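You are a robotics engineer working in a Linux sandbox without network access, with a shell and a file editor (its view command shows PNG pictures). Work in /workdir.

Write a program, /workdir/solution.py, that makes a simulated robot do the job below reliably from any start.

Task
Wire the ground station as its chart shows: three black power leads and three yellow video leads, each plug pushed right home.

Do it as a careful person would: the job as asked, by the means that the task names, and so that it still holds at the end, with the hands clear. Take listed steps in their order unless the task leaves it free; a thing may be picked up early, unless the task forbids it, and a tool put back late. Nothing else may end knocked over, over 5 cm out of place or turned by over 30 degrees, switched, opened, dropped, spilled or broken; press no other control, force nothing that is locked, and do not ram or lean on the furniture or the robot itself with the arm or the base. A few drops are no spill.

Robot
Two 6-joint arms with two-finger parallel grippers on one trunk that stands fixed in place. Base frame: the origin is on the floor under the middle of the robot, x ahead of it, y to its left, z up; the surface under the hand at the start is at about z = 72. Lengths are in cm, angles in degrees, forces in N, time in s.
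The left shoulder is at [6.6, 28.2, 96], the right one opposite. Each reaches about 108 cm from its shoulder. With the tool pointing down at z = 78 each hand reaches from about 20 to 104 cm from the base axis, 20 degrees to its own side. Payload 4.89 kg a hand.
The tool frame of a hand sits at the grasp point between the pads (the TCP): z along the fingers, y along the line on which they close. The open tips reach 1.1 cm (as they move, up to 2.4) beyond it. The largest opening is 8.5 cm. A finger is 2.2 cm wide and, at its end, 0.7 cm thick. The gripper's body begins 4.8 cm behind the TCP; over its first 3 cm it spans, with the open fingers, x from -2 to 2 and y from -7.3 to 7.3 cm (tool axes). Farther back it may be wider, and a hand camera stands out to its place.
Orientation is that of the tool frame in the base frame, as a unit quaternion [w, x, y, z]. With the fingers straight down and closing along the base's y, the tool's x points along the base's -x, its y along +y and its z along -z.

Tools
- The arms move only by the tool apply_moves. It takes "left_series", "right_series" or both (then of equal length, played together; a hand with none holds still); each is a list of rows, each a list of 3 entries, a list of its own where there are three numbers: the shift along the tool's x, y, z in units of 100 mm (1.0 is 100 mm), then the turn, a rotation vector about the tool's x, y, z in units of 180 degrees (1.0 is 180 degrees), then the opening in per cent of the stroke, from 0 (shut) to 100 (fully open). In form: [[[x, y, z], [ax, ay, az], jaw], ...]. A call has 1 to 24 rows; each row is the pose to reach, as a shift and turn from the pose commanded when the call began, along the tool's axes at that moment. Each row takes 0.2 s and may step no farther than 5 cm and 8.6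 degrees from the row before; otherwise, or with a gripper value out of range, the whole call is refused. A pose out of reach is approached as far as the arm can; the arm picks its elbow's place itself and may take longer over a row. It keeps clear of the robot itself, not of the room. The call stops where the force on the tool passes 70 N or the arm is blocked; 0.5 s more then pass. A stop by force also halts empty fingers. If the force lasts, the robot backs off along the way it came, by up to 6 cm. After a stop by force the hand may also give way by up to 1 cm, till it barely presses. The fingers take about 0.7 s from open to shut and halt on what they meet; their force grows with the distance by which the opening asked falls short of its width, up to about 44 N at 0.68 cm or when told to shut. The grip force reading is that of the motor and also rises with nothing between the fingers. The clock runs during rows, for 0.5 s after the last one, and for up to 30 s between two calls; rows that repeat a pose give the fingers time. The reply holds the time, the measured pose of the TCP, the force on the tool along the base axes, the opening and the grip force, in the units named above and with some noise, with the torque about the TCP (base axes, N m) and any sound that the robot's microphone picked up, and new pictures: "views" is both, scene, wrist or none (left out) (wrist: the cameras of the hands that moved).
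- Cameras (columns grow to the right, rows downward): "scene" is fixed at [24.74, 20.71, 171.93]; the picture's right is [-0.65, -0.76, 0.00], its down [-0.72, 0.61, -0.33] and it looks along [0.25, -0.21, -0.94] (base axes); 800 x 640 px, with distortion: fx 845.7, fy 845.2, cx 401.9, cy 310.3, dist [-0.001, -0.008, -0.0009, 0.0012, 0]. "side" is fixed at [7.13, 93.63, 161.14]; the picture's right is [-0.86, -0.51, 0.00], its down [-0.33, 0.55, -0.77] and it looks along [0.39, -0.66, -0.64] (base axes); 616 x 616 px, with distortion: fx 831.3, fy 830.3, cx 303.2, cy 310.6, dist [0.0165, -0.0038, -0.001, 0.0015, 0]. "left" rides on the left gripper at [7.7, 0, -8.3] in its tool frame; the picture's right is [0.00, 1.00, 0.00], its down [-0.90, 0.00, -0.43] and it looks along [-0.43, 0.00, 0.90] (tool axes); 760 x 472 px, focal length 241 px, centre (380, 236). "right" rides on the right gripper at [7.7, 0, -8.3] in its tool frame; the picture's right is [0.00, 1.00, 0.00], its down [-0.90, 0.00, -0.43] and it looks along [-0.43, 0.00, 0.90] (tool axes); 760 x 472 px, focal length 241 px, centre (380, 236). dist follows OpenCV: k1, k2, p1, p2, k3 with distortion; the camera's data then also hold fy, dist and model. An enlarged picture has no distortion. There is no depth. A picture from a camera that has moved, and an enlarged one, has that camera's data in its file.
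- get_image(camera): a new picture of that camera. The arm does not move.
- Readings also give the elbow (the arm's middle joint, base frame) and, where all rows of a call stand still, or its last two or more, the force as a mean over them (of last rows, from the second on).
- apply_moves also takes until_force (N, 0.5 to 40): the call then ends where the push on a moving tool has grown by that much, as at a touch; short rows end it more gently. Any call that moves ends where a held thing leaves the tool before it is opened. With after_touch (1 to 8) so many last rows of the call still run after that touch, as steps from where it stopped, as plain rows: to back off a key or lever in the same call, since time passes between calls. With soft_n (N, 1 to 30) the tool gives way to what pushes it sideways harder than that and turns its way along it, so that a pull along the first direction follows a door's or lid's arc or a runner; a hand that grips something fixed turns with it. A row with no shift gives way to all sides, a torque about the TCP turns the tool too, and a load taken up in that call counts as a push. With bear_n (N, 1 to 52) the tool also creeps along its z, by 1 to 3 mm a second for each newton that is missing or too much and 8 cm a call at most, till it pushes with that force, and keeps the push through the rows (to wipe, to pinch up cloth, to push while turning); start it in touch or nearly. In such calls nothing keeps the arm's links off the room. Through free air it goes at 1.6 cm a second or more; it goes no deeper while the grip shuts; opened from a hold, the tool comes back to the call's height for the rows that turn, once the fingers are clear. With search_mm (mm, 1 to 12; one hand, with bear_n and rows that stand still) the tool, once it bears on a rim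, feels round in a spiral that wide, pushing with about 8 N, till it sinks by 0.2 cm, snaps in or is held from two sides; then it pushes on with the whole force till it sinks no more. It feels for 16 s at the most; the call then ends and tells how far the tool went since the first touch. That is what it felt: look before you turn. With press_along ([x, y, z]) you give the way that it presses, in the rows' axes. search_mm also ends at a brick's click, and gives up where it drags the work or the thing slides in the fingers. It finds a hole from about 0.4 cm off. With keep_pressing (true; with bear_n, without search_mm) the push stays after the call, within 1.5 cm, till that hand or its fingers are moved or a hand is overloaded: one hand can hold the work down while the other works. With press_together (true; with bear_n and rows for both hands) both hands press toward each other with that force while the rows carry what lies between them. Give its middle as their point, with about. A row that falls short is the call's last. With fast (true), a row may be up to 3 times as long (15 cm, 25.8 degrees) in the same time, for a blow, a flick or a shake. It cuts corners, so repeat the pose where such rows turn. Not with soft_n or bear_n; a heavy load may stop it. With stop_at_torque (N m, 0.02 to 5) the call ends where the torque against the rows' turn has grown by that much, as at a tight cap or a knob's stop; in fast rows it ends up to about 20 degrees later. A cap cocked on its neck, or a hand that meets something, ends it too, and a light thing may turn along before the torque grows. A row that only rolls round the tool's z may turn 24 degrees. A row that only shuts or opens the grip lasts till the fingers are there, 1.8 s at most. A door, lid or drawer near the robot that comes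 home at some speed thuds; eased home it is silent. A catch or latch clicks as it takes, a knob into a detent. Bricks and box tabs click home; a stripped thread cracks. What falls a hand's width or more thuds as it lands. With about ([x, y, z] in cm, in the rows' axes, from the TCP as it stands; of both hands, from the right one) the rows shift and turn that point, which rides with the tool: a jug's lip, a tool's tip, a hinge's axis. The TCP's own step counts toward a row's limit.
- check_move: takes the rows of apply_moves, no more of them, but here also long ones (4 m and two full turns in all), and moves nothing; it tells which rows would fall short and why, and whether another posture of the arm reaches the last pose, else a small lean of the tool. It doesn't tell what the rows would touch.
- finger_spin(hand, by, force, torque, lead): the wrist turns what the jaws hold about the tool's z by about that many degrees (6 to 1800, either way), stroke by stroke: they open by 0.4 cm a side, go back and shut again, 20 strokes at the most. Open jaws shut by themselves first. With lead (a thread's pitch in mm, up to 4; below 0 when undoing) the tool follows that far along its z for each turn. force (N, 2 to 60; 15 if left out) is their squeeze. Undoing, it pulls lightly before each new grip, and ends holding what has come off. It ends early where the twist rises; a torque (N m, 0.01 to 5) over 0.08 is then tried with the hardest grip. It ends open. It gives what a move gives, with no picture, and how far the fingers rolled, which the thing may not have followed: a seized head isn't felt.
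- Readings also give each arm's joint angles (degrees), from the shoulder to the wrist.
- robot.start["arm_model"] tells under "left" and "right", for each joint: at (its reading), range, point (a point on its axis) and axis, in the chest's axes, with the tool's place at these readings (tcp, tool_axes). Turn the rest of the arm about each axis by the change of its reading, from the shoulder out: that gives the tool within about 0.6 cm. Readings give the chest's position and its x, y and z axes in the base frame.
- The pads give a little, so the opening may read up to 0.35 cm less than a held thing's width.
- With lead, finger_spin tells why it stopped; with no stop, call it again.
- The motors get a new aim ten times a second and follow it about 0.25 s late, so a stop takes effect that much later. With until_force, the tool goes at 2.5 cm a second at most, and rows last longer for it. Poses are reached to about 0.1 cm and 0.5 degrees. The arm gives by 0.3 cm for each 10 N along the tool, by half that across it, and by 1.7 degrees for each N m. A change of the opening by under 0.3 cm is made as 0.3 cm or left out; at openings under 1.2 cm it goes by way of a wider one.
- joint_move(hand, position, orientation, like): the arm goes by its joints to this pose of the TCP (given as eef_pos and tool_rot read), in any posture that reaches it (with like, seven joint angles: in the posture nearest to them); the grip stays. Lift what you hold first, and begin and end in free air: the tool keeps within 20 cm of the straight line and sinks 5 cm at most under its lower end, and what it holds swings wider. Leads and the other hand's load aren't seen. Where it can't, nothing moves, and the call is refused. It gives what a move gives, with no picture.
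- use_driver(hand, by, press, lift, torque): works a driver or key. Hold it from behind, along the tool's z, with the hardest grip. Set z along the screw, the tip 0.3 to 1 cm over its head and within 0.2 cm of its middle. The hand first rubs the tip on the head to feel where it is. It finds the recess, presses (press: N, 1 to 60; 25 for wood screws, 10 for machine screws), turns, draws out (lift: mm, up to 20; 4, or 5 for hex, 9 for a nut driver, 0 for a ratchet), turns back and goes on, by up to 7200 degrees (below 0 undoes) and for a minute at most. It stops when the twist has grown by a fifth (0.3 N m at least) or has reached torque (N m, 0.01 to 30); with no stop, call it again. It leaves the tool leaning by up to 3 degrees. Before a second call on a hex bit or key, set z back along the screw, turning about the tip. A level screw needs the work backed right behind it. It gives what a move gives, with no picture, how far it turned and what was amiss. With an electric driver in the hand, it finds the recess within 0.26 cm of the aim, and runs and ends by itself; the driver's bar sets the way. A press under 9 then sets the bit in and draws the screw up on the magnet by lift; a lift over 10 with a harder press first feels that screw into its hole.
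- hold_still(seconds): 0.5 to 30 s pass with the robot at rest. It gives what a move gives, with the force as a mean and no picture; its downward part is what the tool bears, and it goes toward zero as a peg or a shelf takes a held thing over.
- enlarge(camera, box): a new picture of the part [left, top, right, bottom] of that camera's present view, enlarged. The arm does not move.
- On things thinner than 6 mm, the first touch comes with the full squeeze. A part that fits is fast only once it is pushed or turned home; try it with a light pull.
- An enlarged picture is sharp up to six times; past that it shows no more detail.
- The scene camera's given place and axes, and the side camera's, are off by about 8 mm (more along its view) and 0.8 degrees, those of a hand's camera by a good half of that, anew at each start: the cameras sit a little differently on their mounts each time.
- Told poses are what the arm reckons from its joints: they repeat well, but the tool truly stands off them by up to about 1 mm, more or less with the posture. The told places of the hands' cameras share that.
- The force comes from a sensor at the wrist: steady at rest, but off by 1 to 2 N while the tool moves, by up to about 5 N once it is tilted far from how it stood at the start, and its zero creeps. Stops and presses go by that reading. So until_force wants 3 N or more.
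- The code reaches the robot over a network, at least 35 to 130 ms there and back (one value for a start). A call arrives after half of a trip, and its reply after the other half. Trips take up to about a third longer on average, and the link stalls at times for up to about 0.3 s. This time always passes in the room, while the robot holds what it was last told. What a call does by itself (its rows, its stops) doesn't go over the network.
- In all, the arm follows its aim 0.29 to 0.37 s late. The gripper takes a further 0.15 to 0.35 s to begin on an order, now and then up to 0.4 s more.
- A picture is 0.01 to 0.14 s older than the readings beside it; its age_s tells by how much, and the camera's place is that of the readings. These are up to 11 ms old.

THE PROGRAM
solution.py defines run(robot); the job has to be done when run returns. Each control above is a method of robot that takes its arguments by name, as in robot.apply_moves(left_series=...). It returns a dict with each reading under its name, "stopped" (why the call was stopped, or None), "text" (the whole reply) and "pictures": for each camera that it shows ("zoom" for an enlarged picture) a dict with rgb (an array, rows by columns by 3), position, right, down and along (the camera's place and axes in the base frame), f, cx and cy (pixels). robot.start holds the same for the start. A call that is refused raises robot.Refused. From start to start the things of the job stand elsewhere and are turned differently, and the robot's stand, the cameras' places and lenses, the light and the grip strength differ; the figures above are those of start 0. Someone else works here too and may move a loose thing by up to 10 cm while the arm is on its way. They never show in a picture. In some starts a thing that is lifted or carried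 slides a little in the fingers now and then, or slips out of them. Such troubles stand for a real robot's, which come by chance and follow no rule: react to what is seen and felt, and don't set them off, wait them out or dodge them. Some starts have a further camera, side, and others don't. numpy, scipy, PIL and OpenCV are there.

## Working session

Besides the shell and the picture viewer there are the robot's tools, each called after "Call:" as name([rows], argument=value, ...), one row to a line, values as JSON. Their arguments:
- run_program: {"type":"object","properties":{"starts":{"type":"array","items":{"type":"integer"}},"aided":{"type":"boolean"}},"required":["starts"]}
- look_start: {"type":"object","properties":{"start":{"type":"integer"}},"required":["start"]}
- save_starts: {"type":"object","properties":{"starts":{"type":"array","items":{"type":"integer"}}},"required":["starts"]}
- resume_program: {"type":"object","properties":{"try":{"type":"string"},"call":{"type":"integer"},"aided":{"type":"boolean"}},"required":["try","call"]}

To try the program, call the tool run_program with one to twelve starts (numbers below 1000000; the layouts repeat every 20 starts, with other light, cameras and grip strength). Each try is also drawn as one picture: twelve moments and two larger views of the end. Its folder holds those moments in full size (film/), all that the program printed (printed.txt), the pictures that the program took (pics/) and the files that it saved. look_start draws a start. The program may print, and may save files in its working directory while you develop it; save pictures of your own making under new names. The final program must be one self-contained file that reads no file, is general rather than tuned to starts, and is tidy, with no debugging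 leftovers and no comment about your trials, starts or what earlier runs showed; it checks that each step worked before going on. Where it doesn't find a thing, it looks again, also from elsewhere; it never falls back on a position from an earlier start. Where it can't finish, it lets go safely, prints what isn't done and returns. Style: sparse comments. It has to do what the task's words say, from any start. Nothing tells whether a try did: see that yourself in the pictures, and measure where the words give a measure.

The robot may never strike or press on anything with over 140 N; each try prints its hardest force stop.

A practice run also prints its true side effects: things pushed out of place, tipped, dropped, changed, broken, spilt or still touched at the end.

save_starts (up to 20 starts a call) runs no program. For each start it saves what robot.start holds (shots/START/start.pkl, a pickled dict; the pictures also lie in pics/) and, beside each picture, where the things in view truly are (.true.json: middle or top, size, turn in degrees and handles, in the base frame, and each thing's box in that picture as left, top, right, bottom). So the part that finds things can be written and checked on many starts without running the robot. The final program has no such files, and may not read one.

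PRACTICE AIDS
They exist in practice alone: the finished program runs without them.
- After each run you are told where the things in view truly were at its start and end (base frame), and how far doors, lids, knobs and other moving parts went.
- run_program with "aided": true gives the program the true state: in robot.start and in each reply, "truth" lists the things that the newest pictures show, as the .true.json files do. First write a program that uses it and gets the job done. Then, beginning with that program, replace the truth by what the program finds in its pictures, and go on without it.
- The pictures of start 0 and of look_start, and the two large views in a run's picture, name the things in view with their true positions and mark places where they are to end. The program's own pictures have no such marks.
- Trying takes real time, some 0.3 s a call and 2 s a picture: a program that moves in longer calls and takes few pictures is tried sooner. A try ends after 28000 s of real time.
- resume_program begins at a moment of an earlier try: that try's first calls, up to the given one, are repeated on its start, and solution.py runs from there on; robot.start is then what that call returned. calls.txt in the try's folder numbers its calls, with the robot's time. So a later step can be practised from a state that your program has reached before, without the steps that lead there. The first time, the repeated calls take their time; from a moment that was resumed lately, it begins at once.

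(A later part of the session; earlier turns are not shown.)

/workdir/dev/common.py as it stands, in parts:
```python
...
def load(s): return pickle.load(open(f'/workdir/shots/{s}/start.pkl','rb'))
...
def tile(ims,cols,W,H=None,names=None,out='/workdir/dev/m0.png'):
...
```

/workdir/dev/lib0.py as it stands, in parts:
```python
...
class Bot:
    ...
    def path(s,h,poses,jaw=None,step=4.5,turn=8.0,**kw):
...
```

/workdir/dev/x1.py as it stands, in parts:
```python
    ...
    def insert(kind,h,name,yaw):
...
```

View /workdir/dev/m0.png

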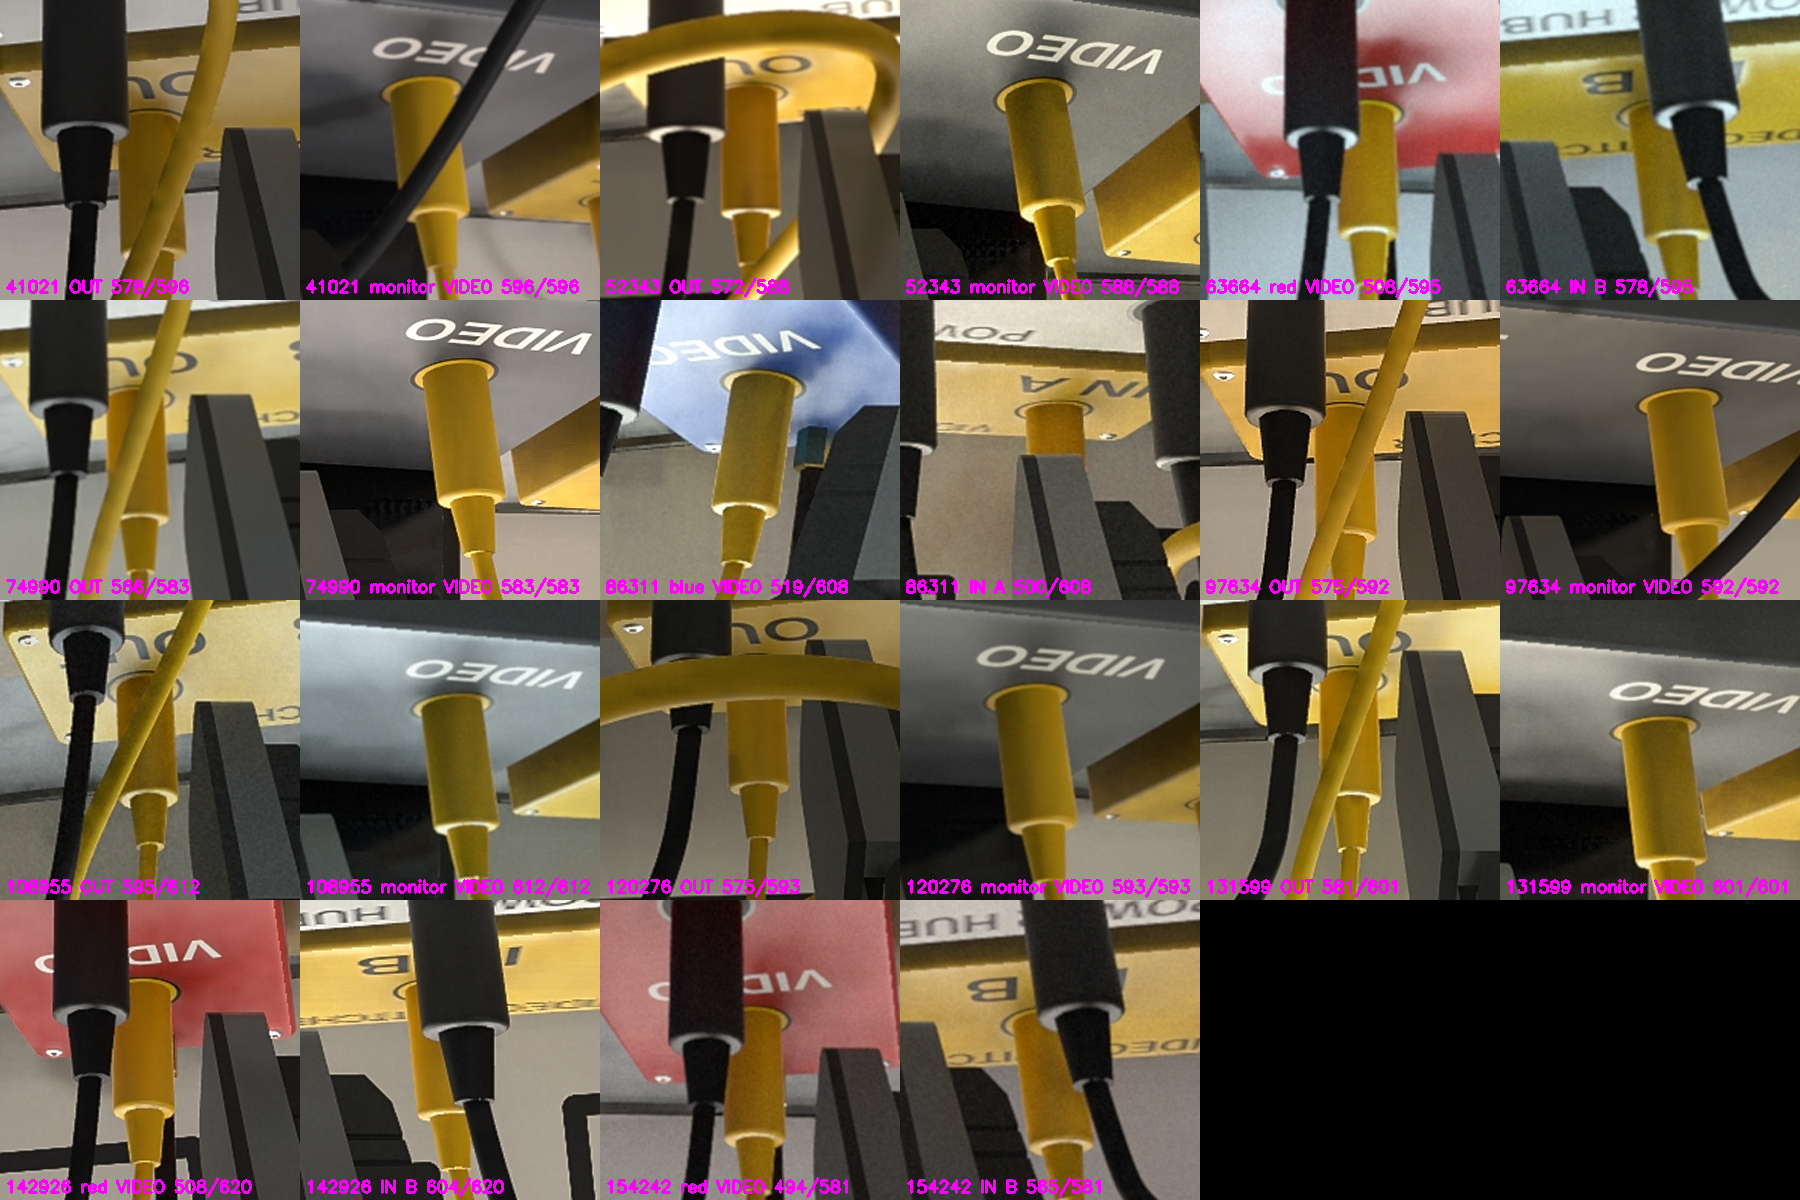

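```bash
cd /workdir && cp solution.py dev/final_v3.py && rm -rf dev/parts_v8 && cp -r dev/parts dev/parts_v8 && pgrep -f scan
```

```text
(no output)
```

Call:
run_program(starts=[201785,213040,224362,235686,246907,258228,269549,270872,282193,293417,304738,316065])

```text
start 201785: the program ran to its end; ended at 1605 s after 655 calls; force stops 0; side effects: none; picture: runs/037_start201785/film.png
truly, at the start (base frame, cm): power lead middle [50.7, 19.5, 72.3]; power plug middle [46.0, 9.8, 72.6], turned -20.0 degrees; power plug middle [49.5, 9.5, 72.6], turned -31.0 degrees; power lead middle [56.0, 26.1, 72.3]; power plug middle [53.0, 16.3, 72.7], turned 57.0 degrees; power plug middle [56.2, 15.7, 72.6], turned -29.0 degrees; power lead middle [60.0, 16.8, 72.2]; power plug middle [60.5, 6.2, 72.6], turned -121.0 degrees; power plug middle [63.6, 7.4, 72.6], turned 0.0 degrees; video lead middle [50.0, -14.7, 72.3]; video plug middle [45.5, -5.0, 72.6], turned 14.0 degrees; video plug middle [48.8, -4.2, 72.6], turned 16.0 degrees; video lead middle [50.4, -18.6, 72.5]; video plug middle [53.1, -8.0, 72.6], turned -16.0 degrees; video plug middle [57.8, -10.8, 72.6], turned -27.0 degrees; video lead middle [64.0, -17.6, 72.2]
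truly, at the end (base frame, cm): power lead middle [75.7, -8.3, 82.1]; power plug middle [70.4, -0.3, 76.8], turned -129.0 degrees; power plug middle [70.8, -15.0, 76.8], turned 69.0 degrees; power lead middle [74.5, 15.2, 82.7]; power plug middle [70.7, 25.5, 76.8], turned -74.0 degrees; power plug middle [70.4, 4.5, 76.8], turned 130.0 degrees; power lead middle [68.4, 12.9, 86.3]; power plug middle [70.4, 9.3, 76.8], turned 82.0 degrees; power plug middle [70.6, 17.5, 76.8], turned -80.0 degrees; video lead middle [81.3, 13.7, 84.1]; video plug middle [75.6, 17.5, 76.6], turned 61.0 degrees; video plug middle [76.7, 9.3, 76.6], turned -87.0 degrees; video lead middle [74.8, -6.5, 79.1]; video plug middle [76.7, -0.3, 76.6], turned -166.0 degrees; video plug middle [70.8, -9.0, 76.6], turned 151.0 degrees; video lead middle [72.3, 15.2, 78.8]
advance: the fingers did not close on one plug
advance: the fingers did not close on one plug
advance: the fingers did not close on one plug
advance: the fingers did not close on one plug

start 213040: the program ran to its end; ended at 1469 s after 599 calls; force stops 0; side effects: none; picture: runs/037_start213040/film.png
truly, at the start (base frame, cm): power lead middle [39.0, 26.1, 72.3]; power plug middle [36.0, 16.3, 72.6], turned -159.0 degrees; power plug middle [39.1, 15.7, 72.6], turned -118.0 degrees; power lead middle [43.0, 12.2, 72.3]; power plug middle [43.3, 1.8, 72.6], turned -128.0 degrees; power plug middle [46.7, 2.5, 72.6], turned -30.0 degrees; power lead middle [54.3, 15.9, 72.2]; power plug middle [51.5, 6.2, 72.6], turned -103.0 degrees; power plug middle [54.8, 5.3, 72.6], turned -38.0 degrees; video lead middle [37.5, -11.2, 72.3]; video plug middle [35.3, -0.8, 72.6], turned -31.0 degrees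; video plug middle [38.7, -0.6, 72.6], turned -143.0 degrees; video lead middle [43.7, -15.7, 72.3]; video plug middle [43.4, -5.1, 72.6], turned -42.0 degrees; video plug middle [46.8, -5.5, 72.6], turned -154.0 degrees; video lead middle [53.3, -12.7, 72.2]
truly, at the end (base frame, cm): power lead middle [63.4, 10.0, 84.2]; power plug middle [60.4, -0.5, 76.8], turned 155.0 degrees; power plug middle [60.7, 20.5, 76.8], turned -133.0 degrees; power lead middle [55.9, -12.5, 81.6]; power plug middle [60.8, -20.0, 76.8], turned 87.0 degrees; power plug middle [60.4, -5.3, 76.8], turned -68.0 degrees; power lead middle [57.1, 7.0, 84.9]; power plug middle [60.4, 4.3, 76.8], turned 91.0 degrees; power plug middle [60.6, 12.5, 76.8], turned -59.0 degrees; video lead middle [64.3, 9.1, 86.4]; video plug middle [65.6, 12.5, 76.6], turned 74.0 degrees; video plug middle [66.7, 4.3, 76.6], turned -92.0 degrees; video lead middle [70.2, 9.7, 79.8]; video plug middle [66.7, -0.5, 76.6], turned -108.0 degrees; video plug middle [65.6, 20.5, 76.6], turned 51.0 degrees; video lead middle [60.1, -6.5, 79.0]

start 224362: the program ran to its end; ended at 1358 s after 538 calls; force stops 0; side effects: none; picture: runs/037_start224362/film.png
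truly, at the start (base frame, cm): power lead middle [49.7, 15.6, 72.4]; power plug middle [46.0, 6.0, 72.6], turned -13.0 degrees; power plug middle [49.1, 5.2, 72.6], turned -9.0 degrees; power lead middle [53.2, 12.7, 72.3]; power plug middle [52.9, 2.3, 72.6], turned -67.0 degrees; power plug middle [56.3, 2.8, 72.6], turned -98.0 degrees; power lead middle [64.0, 22.4, 72.2]; power plug middle [60.4, 12.8, 72.6], turned -52.0 degrees; power plug middle [63.7, 11.9, 72.6], turned -56.0 degrees; video lead middle [48.1, -16.8, 72.3]; video plug middle [45.1, -6.6, 72.6], turned -27.0 degrees; video plug middle [48.5, -6.2, 72.6], turned -139.0 degrees; video lead middle [54.0, -24.2, 72.3]; video plug middle [53.9, -13.6, 72.6], turned -43.0 degrees; video plug middle [57.2, -14.1, 72.6], turned -155.0 degrees; video lead middle [64.5, -8.8, 72.2]
truly, at the end (base frame, cm): power lead middle [68.7, -12.6, 85.8]; power plug middle [70.8, -20.0, 76.8], turned 88.0 degrees; power plug middle [70.4, -5.3, 76.8], turned -75.0 degrees; power lead middle [67.2, 10.0, 82.5]; power plug middle [70.4, -0.5, 76.8], turned 79.0 degrees; power plug middle [70.6, 20.5, 76.8], turned -63.0 degrees; power lead middle [68.7, 7.3, 86.2]; power plug middle [70.4, 4.3, 76.8], turned 88.0 degrees; power plug middle [70.6, 12.5, 76.8], turned -63.0 degrees; video lead middle [71.3, 7.0, 79.9]; video plug middle [75.6, 12.5, 76.6], turned 73.0 degrees; video plug middle [76.7, 4.3, 76.6], turned -92.0 degrees; video lead middle [73.1, 9.4, 80.5]; video plug middle [75.6, 20.5, 76.6], turned 94.0 degrees; video plug middle [76.7, -0.5, 76.6], turned -114.0 degrees; video lead middle [70.0, -6.7, 79.7]

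start 235686: the program ran to its end; ended at 1395 s after 540 calls; force stops 0; side effects: none; picture: runs/037_start235686/film.png
truly, at the start (base frame, cm): power lead middle [40.6, 30.1, 72.3]; power plug middle [36.9, 20.4, 72.6], turned 169.0 degrees; power plug middle [40.2, 19.7, 72.6], turned 170.0 degrees; power lead middle [43.8, 33.5, 72.3]; power plug middle [44.7, 23.1, 72.6], turned 156.0 degrees; power plug middle [48.0, 23.9, 72.6], turned -159.0 degrees; power lead middle [54.5, 30.6, 72.2]; power plug middle [52.1, 20.9, 72.6], turned -113.0 degrees; power plug middle [55.4, 20.0, 72.6], turned -21.0 degrees; video lead middle [45.7, 0.6, 72.4]; video plug middle [44.3, 11.4, 72.6], turned -1.0 degrees; video plug middle [47.7, 10.7, 72.6], turned 0.0 degrees; video lead middle [45.1, -6.6, 72.2]; video plug middle [42.9, 3.6, 72.6], turned -171.0 degrees; video plug middle [45.8, 4.1, 72.6], turned -169.0 degrees; video lead middle [52.7, -13.4, 72.3]
truly, at the end (base frame, cm): power lead middle [65.8, -2.1, 82.0]; power plug middle [60.4, 4.7, 76.8], turned -69.0 degrees; power plug middle [60.8, -10.0, 76.8], turned 130.0 degrees; power lead middle [58.3, 20.0, 84.4]; power plug middle [60.4, 9.5, 76.8], turned 98.0 degrees; power plug middle [60.6, 30.5, 76.8], turned -71.0 degrees; power lead middle [55.7, 18.0, 84.1]; power plug middle [60.4, 14.3, 76.8], turned 91.0 degrees; power plug middle [60.5, 22.5, 76.9], turned -59.0 degrees; video lead middle [60.8, 17.3, 79.2]; video plug middle [65.6, 22.5, 76.6], turned 85.0 degrees; video plug middle [66.7, 14.3, 76.6], turned -107.0 degrees; video lead middle [68.4, -2.6, 82.6]; video plug middle [60.8, -4.0, 76.6], turned -110.0 degrees; video plug middle [66.7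, 4.7, 76.6], turned 53.0 degrees; video lead middle [62.3, 19.7, 80.2]

start 246907: the program ran to its end; ended at 2170 s after 834 calls; force stops 0; side effects: none; picture: runs/037_start246907/film.png
truly, at the start (base frame, cm): power lead middle [40.1, 10.3, 72.3]; power plug middle [40.9, 0.0, 72.6], turned -73.0 degrees; power plug middle [44.2, 0.8, 72.6], turned -79.0 degrees; power lead middle [48.7, 14.5, 72.3]; power plug middle [47.6, 4.2, 72.6], turned -84.0 degrees; power plug middle [51.0, 4.3, 72.6], turned -90.0 degrees; power lead middle [57.7, 9.3, 72.3]; power plug middle [56.8, -1.1, 72.6], turned -82.0 degrees; power plug middle [60.2, -0.8, 72.6], turned -88.0 degrees; video lead middle [40.9, -29.9, 72.3]; video plug middle [39.7, -19.3, 72.6], turned -37.0 degrees; video plug middle [43.1, -19.5, 72.6], turned -149.0 degrees; video lead middle [50.6, -20.1, 72.3]; video plug middle [47.9, -9.9, 72.6], turned -28.0 degrees; video plug middle [51.3, -9.5, 72.6], turned -140.0 degrees; video lead middle [57.9, -20.2, 72.3]
truly, at the end (base frame, cm): power lead middle [68.8, -18.1, 82.7]; power plug middle [65.4, -10.3, 76.8], turned -93.0 degrees; power plug middle [65.8, -25.0, 76.8], turned 144.0 degrees; power lead middle [62.5, 4.4, 78.0]; power plug middle [65.4, -5.5, 76.8], turned 83.0 degrees; power plug middle [65.6, 15.5, 76.8], turned -65.0 degrees; power lead middle [66.2, 0.7, 86.1]; power plug middle [65.4, -0.7, 76.8], turned 104.0 degrees; power plug middle [65.6, 7.5, 76.8], turned -21.0 degrees; video lead middle [66.0, 1.7, 78.6]; video plug middle [70.6, 7.5, 76.6], turned 83.0 degrees; video plug middle [71.7, -0.7, 76.6], turned -103.0 degrees; video lead middle [73.6, -17.5, 82.5]; video plug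 middle [65.8, -19.0, 76.6], turned -106.0 degrees; video plug middle [71.7, -10.3, 76.6], turned 52.0 degrees; video lead middle [66.2, 5.1, 79.5]
advance: the plug did not go into hub 12 V

start 258228: the program ran to its end; ended at 1370 s after 544 calls; force stops 0; side effects: none; picture: runs/037_start258228/film.png
truly, at the start (base frame, cm): power lead middle [49.3, 26.2, 72.3]; power plug middle [45.8, 16.4, 72.6], turned -97.0 degrees; power plug middle [49.1, 15.8, 72.6], turned -103.0 degrees; power lead middle [55.9, 17.5, 72.3]; power plug middle [52.2, 7.8, 72.6], turned -98.0 degrees; power plug middle [55.6, 7.1, 72.6], turned -104.0 degrees; power lead middle [63.6, 17.4, 72.3]; power plug middle [61.6, 7.2, 72.6], turned -88.0 degrees; power plug middle [65.0, 7.1, 72.6], turned -94.0 degrees; video lead middle [51.1, -14.2, 72.3]; video plug middle [46.0, -4.5, 72.6], turned -157.0 degrees; video plug middle [49.4, -4.1, 72.6], turned -160.0 degrees; video lead middle [56.0, -11.0, 72.3]; video plug middle [54.0, -0.6, 72.6], turned -4.0 degrees; video plug middle [57.3, -0.4, 72.6], turned -159.0 degrees; video lead middle [63.9, -12.2, 72.2]
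truly, at the end (base frame, cm): power lead middle [69.3, 14.9, 85.1]; power plug middle [70.4, 4.5, 76.8], turned 110.0 degrees; power plug middle [70.6, 25.5, 76.8], turned -90.0 degrees; power lead middle [75.9, -7.0, 82.3]; power plug middle [70.4, -0.3, 76.8], turned -70.0 degrees; power plug middle [70.8, -15.0, 76.8], turned 129.0 degrees; power lead middle [67.7, 12.7, 85.9]; power plug middle [70.4, 9.3, 76.8], turned 89.0 degrees; power plug middle [70.6, 17.5, 76.8], turned -70.0 degrees; video lead middle [80.2, 14.7, 79.9]; video plug middle [76.7, 4.5, 76.6], turned -109.0 degrees; video plug middle [75.6, 25.5, 76.6], turned 52.0 degrees; video lead middle [72.4, 12.8, 85.4]; video plug middle [75.6, 17.5, 76.6], turned 84.0 degrees; video plug middle [76.7, 9.3, 76.6], turned -105.0 degrees; video lead middle [70.1, -1.7, 79.1]

start 269549: the program ran to its end; ended at 1390 s after 553 calls; force stops 0; side effects: none; picture: runs/037_start269549/film.png
truly, at the start (base frame, cm): power lead middle [36.7, 15.2, 72.3]; power plug middle [34.9, 4.9, 72.6], turned -87.0 degrees; power plug middle [38.3, 4.9, 72.6], turned -93.0 degrees; power lead middle [46.4, 13.8, 72.3]; power plug middle [42.6, 4.2, 72.6], turned -99.0 degrees; power plug middle [45.9, 3.4, 72.6], turned -105.0 degrees; power lead middle [54.0, 14.2, 72.3]; power plug middle [52.4, 3.9, 72.6], turned -136.0 degrees; power plug middle [55.8, 4.0, 72.6], turned -2.0 degrees; video lead middle [39.6, -21.9, 72.3]; video plug middle [35.5, -12.1, 72.6], turned -58.0 degrees; video plug middle [38.8, -11.3, 72.6], turned -128.0 degrees; video lead middle [42.0, -13.2, 72.2]; video plug middle [39.7, -2.7, 72.6], turned -15.0 degrees; video plug middle [43.0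, -3.0, 72.6], turned -168.0 degrees; video lead middle [54.1, -19.0, 72.2]
truly, at the end (base frame, cm): power lead middle [66.3, -12.0, 82.0]; power plug middle [60.4, -5.3, 76.8], turned -58.0 degrees; power plug middle [60.8, -20.0, 76.8], turned 36.0 degrees; power lead middle [64.3, 10.2, 82.8]; power plug middle [60.6, 20.5, 76.8], turned -75.0 degrees; power plug middle [60.4, -0.5, 76.8], turned 134.0 degrees; power lead middle [57.2, 7.8, 85.5]; power plug middle [60.4, 4.3, 76.8], turned 92.0 degrees; power plug middle [60.6, 12.5, 76.8], turned -71.0 degrees; video lead middle [71.7, 7.4, 82.4]; video plug middle [65.6, 12.5, 76.6], turned 35.0 degrees; video plug middle [66.7, 4.3, 76.6], turned -50.0 degrees; video lead middle [63.3, 9.8, 83.5]; video plug middle [65.6, 20.5, 76.6], turned 78.0 degrees; video plug middle [66.7, -0.5, 76.6], turned -84.0 degrees; video lead middle [60.2, -6.6, 79.2]

start 270872: the program ran to its end; ended at 2022 s after 780 calls; force stops 1, the hardest at 103 N; side effects: none; picture: runs/037_start270872/film.png
truly, at the start (base frame, cm): power lead middle [36.9, 25.6, 72.0]; power plug middle [40.9, 16.0, 72.6], turned 32.0 degrees; power plug middle [43.8, 17.8, 72.6], turned 32.0 degrees; power lead middle [46.4, 19.8, 72.2]; power plug middle [45.3, 9.2, 72.6], turned -141.0 degrees; power plug middle [48.6, 10.0, 72.6], turned -102.0 degrees; power lead middle [59.2, 26.9, 72.2]; power plug middle [54.9, 18.2, 72.6], turned -175.0 degrees; power plug middle [57.7, 16.4, 72.6], turned -41.0 degrees; video lead middle [43.3, -14.9, 72.3]; video plug middle [39.8, -4.8, 72.6], turned -24.0 degrees; video plug middle [43.2, -4.3, 72.6], turned -136.0 degrees; video lead middle [50.4,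 -1.2, 72.3]; video plug middle [53.3, 9.0, 72.6], turned -59.0 degrees; video plug middle [56.4, 7.5, 72.6], turned -171.0 degrees; video lead middle [55.8, -16.6, 72.3]
truly, at the end (base frame, cm): power lead middle [68.2, 15.4, 84.0]; power plug middle [65.4, 4.5, 76.8], turned 143.0 degrees; power plug middle [65.6, 25.5, 76.8], turned -93.0 degrees; power lead middle [68.4, -7.1, 85.7]; power plug middle [65.8, -15.0, 76.8], turned 123.0 degrees; power plug middle [65.4, -0.3, 76.8], turned -111.0 degrees; power lead middle [60.7, 12.7, 82.8]; power plug middle [65.4, 9.3, 76.8], turned 93.0 degrees; power plug middle [65.6, 17.5, 76.8], turned -77.0 degrees; video lead middle [76.3, 14.6, 80.8]; video plug middle [71.7, 9.3, 76.6], turned 148.0 degrees; video plug middle [70.6, 17.5, 76.6], turned 172.0 degrees; video lead middle [67.6, 14.3, 78.6]; video plug middle [70.6, 25.5, 76.6], turned 97.0 degrees; video plug middle [71.7, 4.5, 76.6], turned -110.0 degrees; video lead middle [65.6, -1.6, 79.3]
advance: the plug did not go into blue 5 V
advance: stopped in row 16 (right hand): the force on the tool passed its limit at 103 N (the readings are from after the stop); the commanded pose is now the measured one

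start 282193: the program ran to its end; ended at 1408 s after 544 calls; force stops 0; side effects: none; picture: runs/037_start282193/film.png
truly, at the start (base frame, cm): power lead middle [52.6, 34.8, 72.3]; power plug middle [47.8, 25.6, 72.6], turned -87.0 degrees; power plug middle [51.1, 24.5, 72.6], turned -96.0 degrees; power lead middle [46.8, 22.7, 72.6]; power plug middle [48.7, 12.5, 72.6], turned 15.0 degrees; power plug middle [51.8, 13.8, 72.6], turned 19.0 degrees; power lead middle [58.9, 21.8, 72.3]; power plug middle [60.8, 11.6, 72.6], turned -67.0 degrees; power plug middle [64.0, 12.8, 72.6], turned -72.0 degrees; video lead middle [48.0, -8.2, 72.3]; video plug middle [45.2, 2.0, 72.6], turned -28.0 degrees; video plug middle [48.6, 2.4, 72.6], turned -140.0 degrees; video lead middle [54.5, -5.3, 72.3]; video plug middle [53.5, 5.3, 72.6], turned -38.0 degrees; video plug middle [56.9, 5.0, 72.6], turned -150.0 degrees; video lead middle [63.5, -5.3, 72.3]
truly, at the end (base frame, cm): power lead middle [69.9, -2.6, 86.2]; power plug middle [70.8, -10.0, 76.8], turned 102.0 degrees; power plug middle [70.4, 4.7, 76.8], turned -85.0 degrees; power lead middle [67.4, 20.1, 79.0]; power plug middle [70.4, 9.5, 76.8], turned 55.0 degrees; power plug middle [70.6, 30.5, 76.8], turned -35.0 degrees; power lead middle [68.9, 17.5, 86.4]; power plug middle [70.4, 14.3, 76.8], turned 94.0 degrees; power plug middle [70.6, 22.5, 76.8], turned -75.0 degrees; video lead middle [71.0, 17.3, 79.4]; video plug middle [75.6, 22.5, 76.6], turned 76.0 degrees; video plug middle [76.7, 14.3, 76.6], turned -93.0 degrees; video lead middle [72.2, 19.7, 80.1]; video plug middle [75.6, 30.5, 76.6], turned 105.0 degrees; video plug middle [76.7, 9.5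, 76.6], turned -120.0 degrees; video lead middle [70.1, 3.4, 79.0]

start 293417: the program ran to its end; ended at 1440 s after 572 calls; force stops 0; side effects: none; picture: runs/037_start293417/film.png
truly, at the start (base frame, cm): power lead middle [41.3, 35.8, 72.3]; power plug middle [41.8, 25.4, 72.6], turned -75.0 degrees; power plug middle [45.1, 26.1, 72.6], turned -81.0 degrees; power lead middle [47.5, 35.2, 72.3]; power plug middle [49.3, 24.9, 72.6], turned -81.0 degrees; power plug middle [52.5, 26.1, 72.6], turned -73.0 degrees; power lead middle [58.6, 27.3, 72.2]; power plug middle [55.0, 17.7, 72.6], turned -52.0 degrees; power plug middle [58.3, 16.8, 72.6], turned -69.0 degrees; video lead middle [47.5, 2.8, 72.3]; video plug middle [42.7, 12.2, 72.6], turned -11.0 degrees; video plug middle [46.0, 13.3, 72.6], turned 0.0 degrees; video lead middle [54.8, -3.5, 72.3]; video plug middle [47.7, 4.3, 72.6], turned 133.0 degrees; video plug middle [50.6, 6.2, 72.6], turned -6.0 degrees; video lead middle [59.0, -4.5, 72.7]
truly, at the end (base frame, cm): power lead middle [64.3, 19.9, 85.0]; power plug middle [65.4, 9.5, 76.8], turned 113.0 degrees; power plug middle [65.7, 30.5, 76.8], turned -93.0 degrees; power lead middle [61.0, -2.6, 82.2]; power plug middle [65.8, -10.0, 76.8], turned 92.0 degrees; power plug middle [65.4, 4.7, 76.8], turned -70.0 degrees; power lead middle [64.7, 17.6, 86.6]; power plug middle [65.4, 14.3, 76.8], turned 93.0 degrees; power plug middle [65.6, 22.5, 76.8], turned -69.0 degrees; video lead middle [72.8, 17.9, 86.6]; video plug middle [70.6, 22.5, 76.6], turned 68.0 degrees; video plug middle [71.7, 14.3, 76.6], turned -69.0 degrees; video lead middle [67.0, 2.0, 86.1]; video plug middle [71.7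, 4.7, 76.6], turned 77.0 degrees; video plug middle [65.8, -4.0, 76.6], turned -99.0 degrees; video lead middle [67.8, 19.9, 78.9]
advance: the fingers did not close on one plug

start 304738: the program ran to its end; ended at 1478 s after 576 calls; force stops 0; side effects: none; picture: runs/037_start304738/film.png
truly, at the start (base frame, cm): power lead middle [36.9, 24.4, 72.3]; power plug middle [35.4, 14.1, 72.6], turned -86.0 degrees; power plug middle [38.8, 14.2, 72.6], turned -91.0 degrees; power lead middle [42.4, 17.2, 72.3]; power plug middle [41.0, 6.8, 72.6], turned -85.0 degrees; power plug middle [44.4, 6.9, 72.6], turned -91.0 degrees; power lead middle [54.2, 27.1, 72.2]; power plug middle [51.1, 17.4, 72.6], turned -74.0 degrees; power plug middle [54.3, 16.6, 72.6], turned -42.0 degrees; video lead middle [47.4, 1.4, 72.2]; video plug middle [49.0, 8.2, 72.6], turned 12.0 degrees; video plug middle [52.1, 9.4, 72.6], turned -150.0 degrees; video lead middle [44.1, -14.4, 72.3]; video plug middle [42.0, -4.0, 72.6], turned -161.0 degrees; video plug middle [45.4, -3.8, 72.6], turned -98.0 degrees; video lead middle [54.0, -14.8, 72.2]
truly, at the end (base frame, cm): power lead middle [63.2, 15.4, 84.2]; power plug middle [60.4, 4.5, 76.8], turned 146.0 degrees; power plug middle [60.6, 25.5, 76.8], turned -122.0 degrees; power lead middle [56.3, -7.5, 78.9]; power plug middle [60.8, -15.0, 76.8], turned 70.0 degrees; power plug middle [60.4, -0.3, 76.8], turned -56.0 degrees; power lead middle [57.9, 12.4, 85.9]; power plug middle [60.4, 9.3, 76.8], turned 93.0 degrees; power plug middle [60.6, 17.5, 76.8], turned -58.0 degrees; video lead middle [70.2, 11.1, 78.2]; video plug middle [66.7, 9.3, 76.6], turned -142.0 degrees; video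 plug middle [65.6, 17.5, 76.6], turned -53.0 degrees; video lead middle [68.4, -7.6, 82.5]; video plug middle [60.8, -9.0, 76.6], turned -109.0 degrees; video plug middle [66.7, -0.3, 76.6], turned 52.0 degrees; video lead middle [62.7, 15.2, 79.1]

start 316065: the program ran to its end; ended at 1446 s after 589 calls; force stops 0; side effects: none; picture: runs/037_start316065/film.png
truly, at the start (base frame, cm): power lead middle [50.7, 19.5, 72.3]; power plug middle [46.0, 9.8, 72.6], turned -20.0 degrees; power plug middle [49.5, 9.5, 72.6], turned -31.0 degrees; power lead middle [56.0, 26.1, 72.3]; power plug middle [53.0, 16.3, 72.7], turned 57.0 degrees; power plug middle [56.2, 15.7, 72.6], turned -29.0 degrees; power lead middle [60.0, 16.8, 72.2]; power plug middle [60.5, 6.2, 72.6], turned -121.0 degrees; power plug middle [63.6, 7.4, 72.6], turned 0.0 degrees; video lead middle [50.0, -14.7, 72.3]; video plug middle [45.5, -5.0, 72.6], turned 14.0 degrees; video plug middle [48.8, -4.2, 72.6], turned 16.0 degrees; video lead middle [50.4, -18.6, 72.5]; video plug middle [53.1, -8.0, 72.6], turned -16.0 degrees; video plug middle [57.8, -10.8, 72.6], turned -27.0 degrees; video lead middle [64.0, -17.6, 72.2]
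truly, at the end (base frame, cm): power lead middle [75.8, -8.0, 82.4]; power plug middle [70.4, -0.3, 76.8], turned -129.0 degrees; power plug middle [70.9, -15.0, 76.9], turned 70.0 degrees; power lead middle [74.4, 15.3, 83.0]; power plug middle [70.6, 25.5, 76.8], turned -68.0 degrees; power plug middle [70.4, 4.5, 76.8], turned 125.0 degrees; power lead middle [68.4, 12.8, 86.3]; power plug middle [70.4, 9.3, 76.8], turned 80.0 degrees; power plug middle [70.6, 17.5, 76.8], turned -81.0 degrees; video lead middle [80.8, 13.1, 84.6]; video plug middle [75.6, 17.5, 76.6], turned 65.0 degrees; video plug middle [76.7, 9.3, 76.6], turned -84.0 degrees; video lead middle [78.9, -7.2, 83.0]; video plug middle [70.8, -9.0, 76.6], turned 113.0 degrees; video plug middle [76.7, -0.3, 76.6], turned -87.0 degrees; video lead middle [71.9, 15.3, 78.8]
advance: the fingers did not close on one plug
advance: the fingers did not close on one plug
```

View /workdir/runs/037_start270872/film.png

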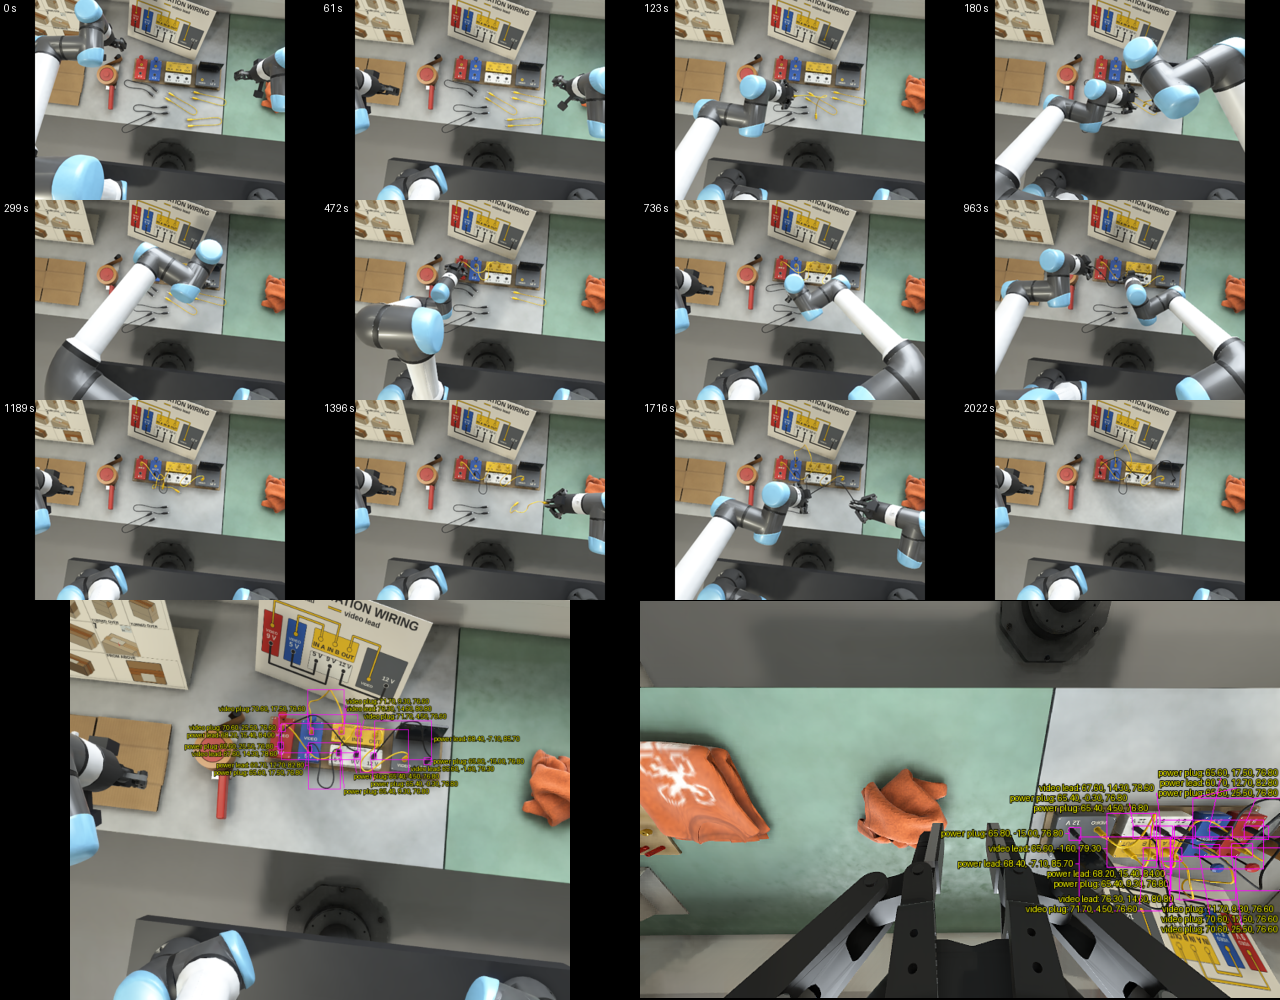

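```bash
cd /workdir; ls runs/037_start270872/film; python - <<'E'
import glob,json,os
d='/workdir/runs/037_start270872/'
calls=[l.split() for l in open(d+'calls.txt')]
enl=[c for c in calls if c[-1]=='enlarge']
fs=sorted(glob.glob(d+'pics/*_zoom.json'),key=lambda f:int(os.path.basename(f).split('_')[0]))
print(len(enl),len(fs))
for c,f in zip(enl,fs):
    j=json.load(open(f))
    if 280<int(c[0])<640: print(c[0],c[1],os.path.basename(f)[:3],round(j['f']),[round(v) for v in j['position']],end=' | ')
print(); print([' '.join(c) for c in calls if len(c)>4])
E
```

```text
00_0s.png
01_61s.png
02_123s.png
03_180s.png
04_299s.png
05_472s.png
06_736s.png
07_963s.png
08_1189s.png
09_1396s.png
10_1716s.png
11_2022s.png
134 134
288 718.0 333 483 [51, 10, 107] | 290 723.9 335 725 [51, 12, 95] | 308 790.4 355 525 [59, 15, 90] | 310 792.4 357 527 [51, 17, 90] | 312 794.4 359 526 [42, 15, 90] | 314 796.6 361 965 [43, 11, 83] | 317 799.1 364 965 [43, 11, 83] | 324 815.4 371 527 [59, -15, 90] | 326 817.4 373 525 [51, -17, 90] | 328 819.4 375 525 [42, -14, 90] | 330 823.6 378 965 [45, -10, 85] | 333 826.6 381 965 [45, -10, 85] | 339 839.7 387 771 [53, 7, 81] | 348 856.1 396 725 [50, 6, 82] | 356 885.9 405 770 [54, 20, 84] | 374 930.8 424 527 [59, 15, 90] | 376 932.9 426 526 [50, 17, 90] | 378 934.9 428 525 [42, 15, 90] | 380 939.4 430 965 [43, 12, 84] | 383 942.2 433 965 [43, 12, 84] | 389 955.3 439 774 [54, 7, 84] | 398 971.5 449 722 [51, 6, 85] | 406 1000.7 457 770 [55, 20, 86] | 416 1017.8 468 721 [53, 20, 88] | 425 1047.0 477 725 [56, 21, 87] | 431 1062.5 483 725 [56, 21, 87] | 440 1093.8 493 722 [58, 6, 87] | 446 1109.3 499 725 [58, 6, 87] | 454 1138.8 508 721 [56, 29, 87] | 462 1167.5 516 722 [58, 2, 87] | 471 1200.5 526 721 [58, 3, 87] | 480 1231.1 535 725 [52, -12, 87] | 489 1259.2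 545 722 [51, 21, 87] | 495 1274.8 551 725 [51, 21, 87] | 504 1305.3 560 721 [51, 6, 87] | 512 1336.5 569 483 [51, 0, 107] | 517 1355.1 574 721 [55, -3, 95] | 536 1423.3 594 527 [59, 15, 90] | 538 1425.3 596 527 [50, 17, 90] | 540 1427.3 598 526 [42, 15, 90] | 544 1439.9 602 525 [56, 18, 97] | 546 1441.9 604 526 [47, 18, 98] | 548 1443.9 606 527 [40, 14, 98] | 550 1446.1 608 965 [44, 11, 91] | 553 1449.0 611 965 [43, 11, 92] | 561 1469.6 620 525 [59, -15, 90] | 563 1471.6 622 526 [51, -17, 90] | 565 1473.6 624 527 [42, -15, 90] | 567 1476.0 626 965 [45, -8, 86] | 570 1478.6 629 965 [45, -8, 86] | 576 1493.1 635 770 [60, 7, 83] | 586 1512.4 645 725 [57, 6, 84] | 594 1541.4 653 774 [60, 20, 86] | 603 1557.3 663 721 [58, 20, 88] | 611 1587.1 671 483 [51, 10, 107] | 615 1599.8 675 725 [46, 10, 95] | 634 1669.4 695 525 [59, 15, 90] | 636 1671.5 697 525 [50, 17, 90] | 638 1673.5 699 525 [42, 15, 90] | 
[]
```

```bash
cd /workdir && python - <<'E'
import sys; sys.path.insert(0,'dev')
from common import *
d='runs/037_start270872/'
sel=['333','387','396','405','424','439','449','457','468','477','483','493','499','508','516','526','535','545','551','560','569','574','594','635']
ims=[cv2.imread(d+f'pics/{s}_zoom.png')[:,:,::-1] for s in sel]
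tile(ims,4,490,304,names=sel)
ims=[cv2.imread(d+f'film/{s}.png')[130:450,250:700,::-1] for s in ('06_736s','07_963s','08_1189s','09_1396s')]
tile(ims,2,800,570,out='dev/m1.png')
E
sed -n 354,378p runs/037_start270872/calls.txt | tr '\n' ';'; echo; sed -n 500,537p runs/037_start270872/calls.txt | tr '\n' ';'
```

```text
354 884.4 s apply_moves;355 885.9 s apply_moves;356 885.9 s enlarge;357 887.5 s hold_still;358 891.2 s apply_moves;359 896.8 s apply_moves;360 900.3 s apply_moves;361 902.4 s apply_moves;362 904.1 s apply_moves;363 905.5 s apply_moves;364 907.4 s apply_moves;365 908.9 s apply_moves;366 912.6 s apply_moves;367 914.2 s hold_still;368 918.3 s apply_moves;369 921.8 s apply_moves;370 923.4 s apply_moves;371 924.5 s apply_moves;372 927.2 s apply_moves;373 930.8 s hold_still;374 930.8 s enlarge;375 932.9 s apply_moves;376 932.9 s enlarge;377 934.9 s apply_moves;378 934.9 s enlarge;
500 1294.1 s apply_moves;501 1299.6 s apply_moves;502 1303.1 s apply_moves;503 1305.2 s apply_moves;504 1305.3 s enlarge;505 1310.9 s apply_moves;506 1316.4 s apply_moves;507 1317.7 s apply_moves;508 1323.3 s apply_moves;509 1327.0 s apply_moves;510 1332.9 s apply_moves;511 1336.5 s apply_moves;512 1336.5 s enlarge;513 1342.2 s apply_moves;514 1345.8 s apply_moves;515 1351.9 s apply_moves;516 1355.0 s apply_moves;517 1355.1 s enlarge;518 1357.1 s apply_moves;519 1358.2 s apply_moves;520 1360.2 s apply_moves;521 1361.5 s apply_moves;522 1362.6 s apply_moves;523 1368.3 s apply_moves;524 1373.9 s apply_moves;525 1379.4 s apply_moves;526 1384.9 s apply_moves;527 1390.4 s apply_moves;528 1396.0 s apply_moves;529 1396.9 s apply_moves;530 1402.4 s apply_moves;531 1408.0 s apply_moves;532 1413.5 s apply_moves;533 1418.4 s apply_moves;534 1419.5 s apply_moves;535 1423.2 s hold_still;536 1423.3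 s enlarge;537 1425.2 s apply_moves;
```

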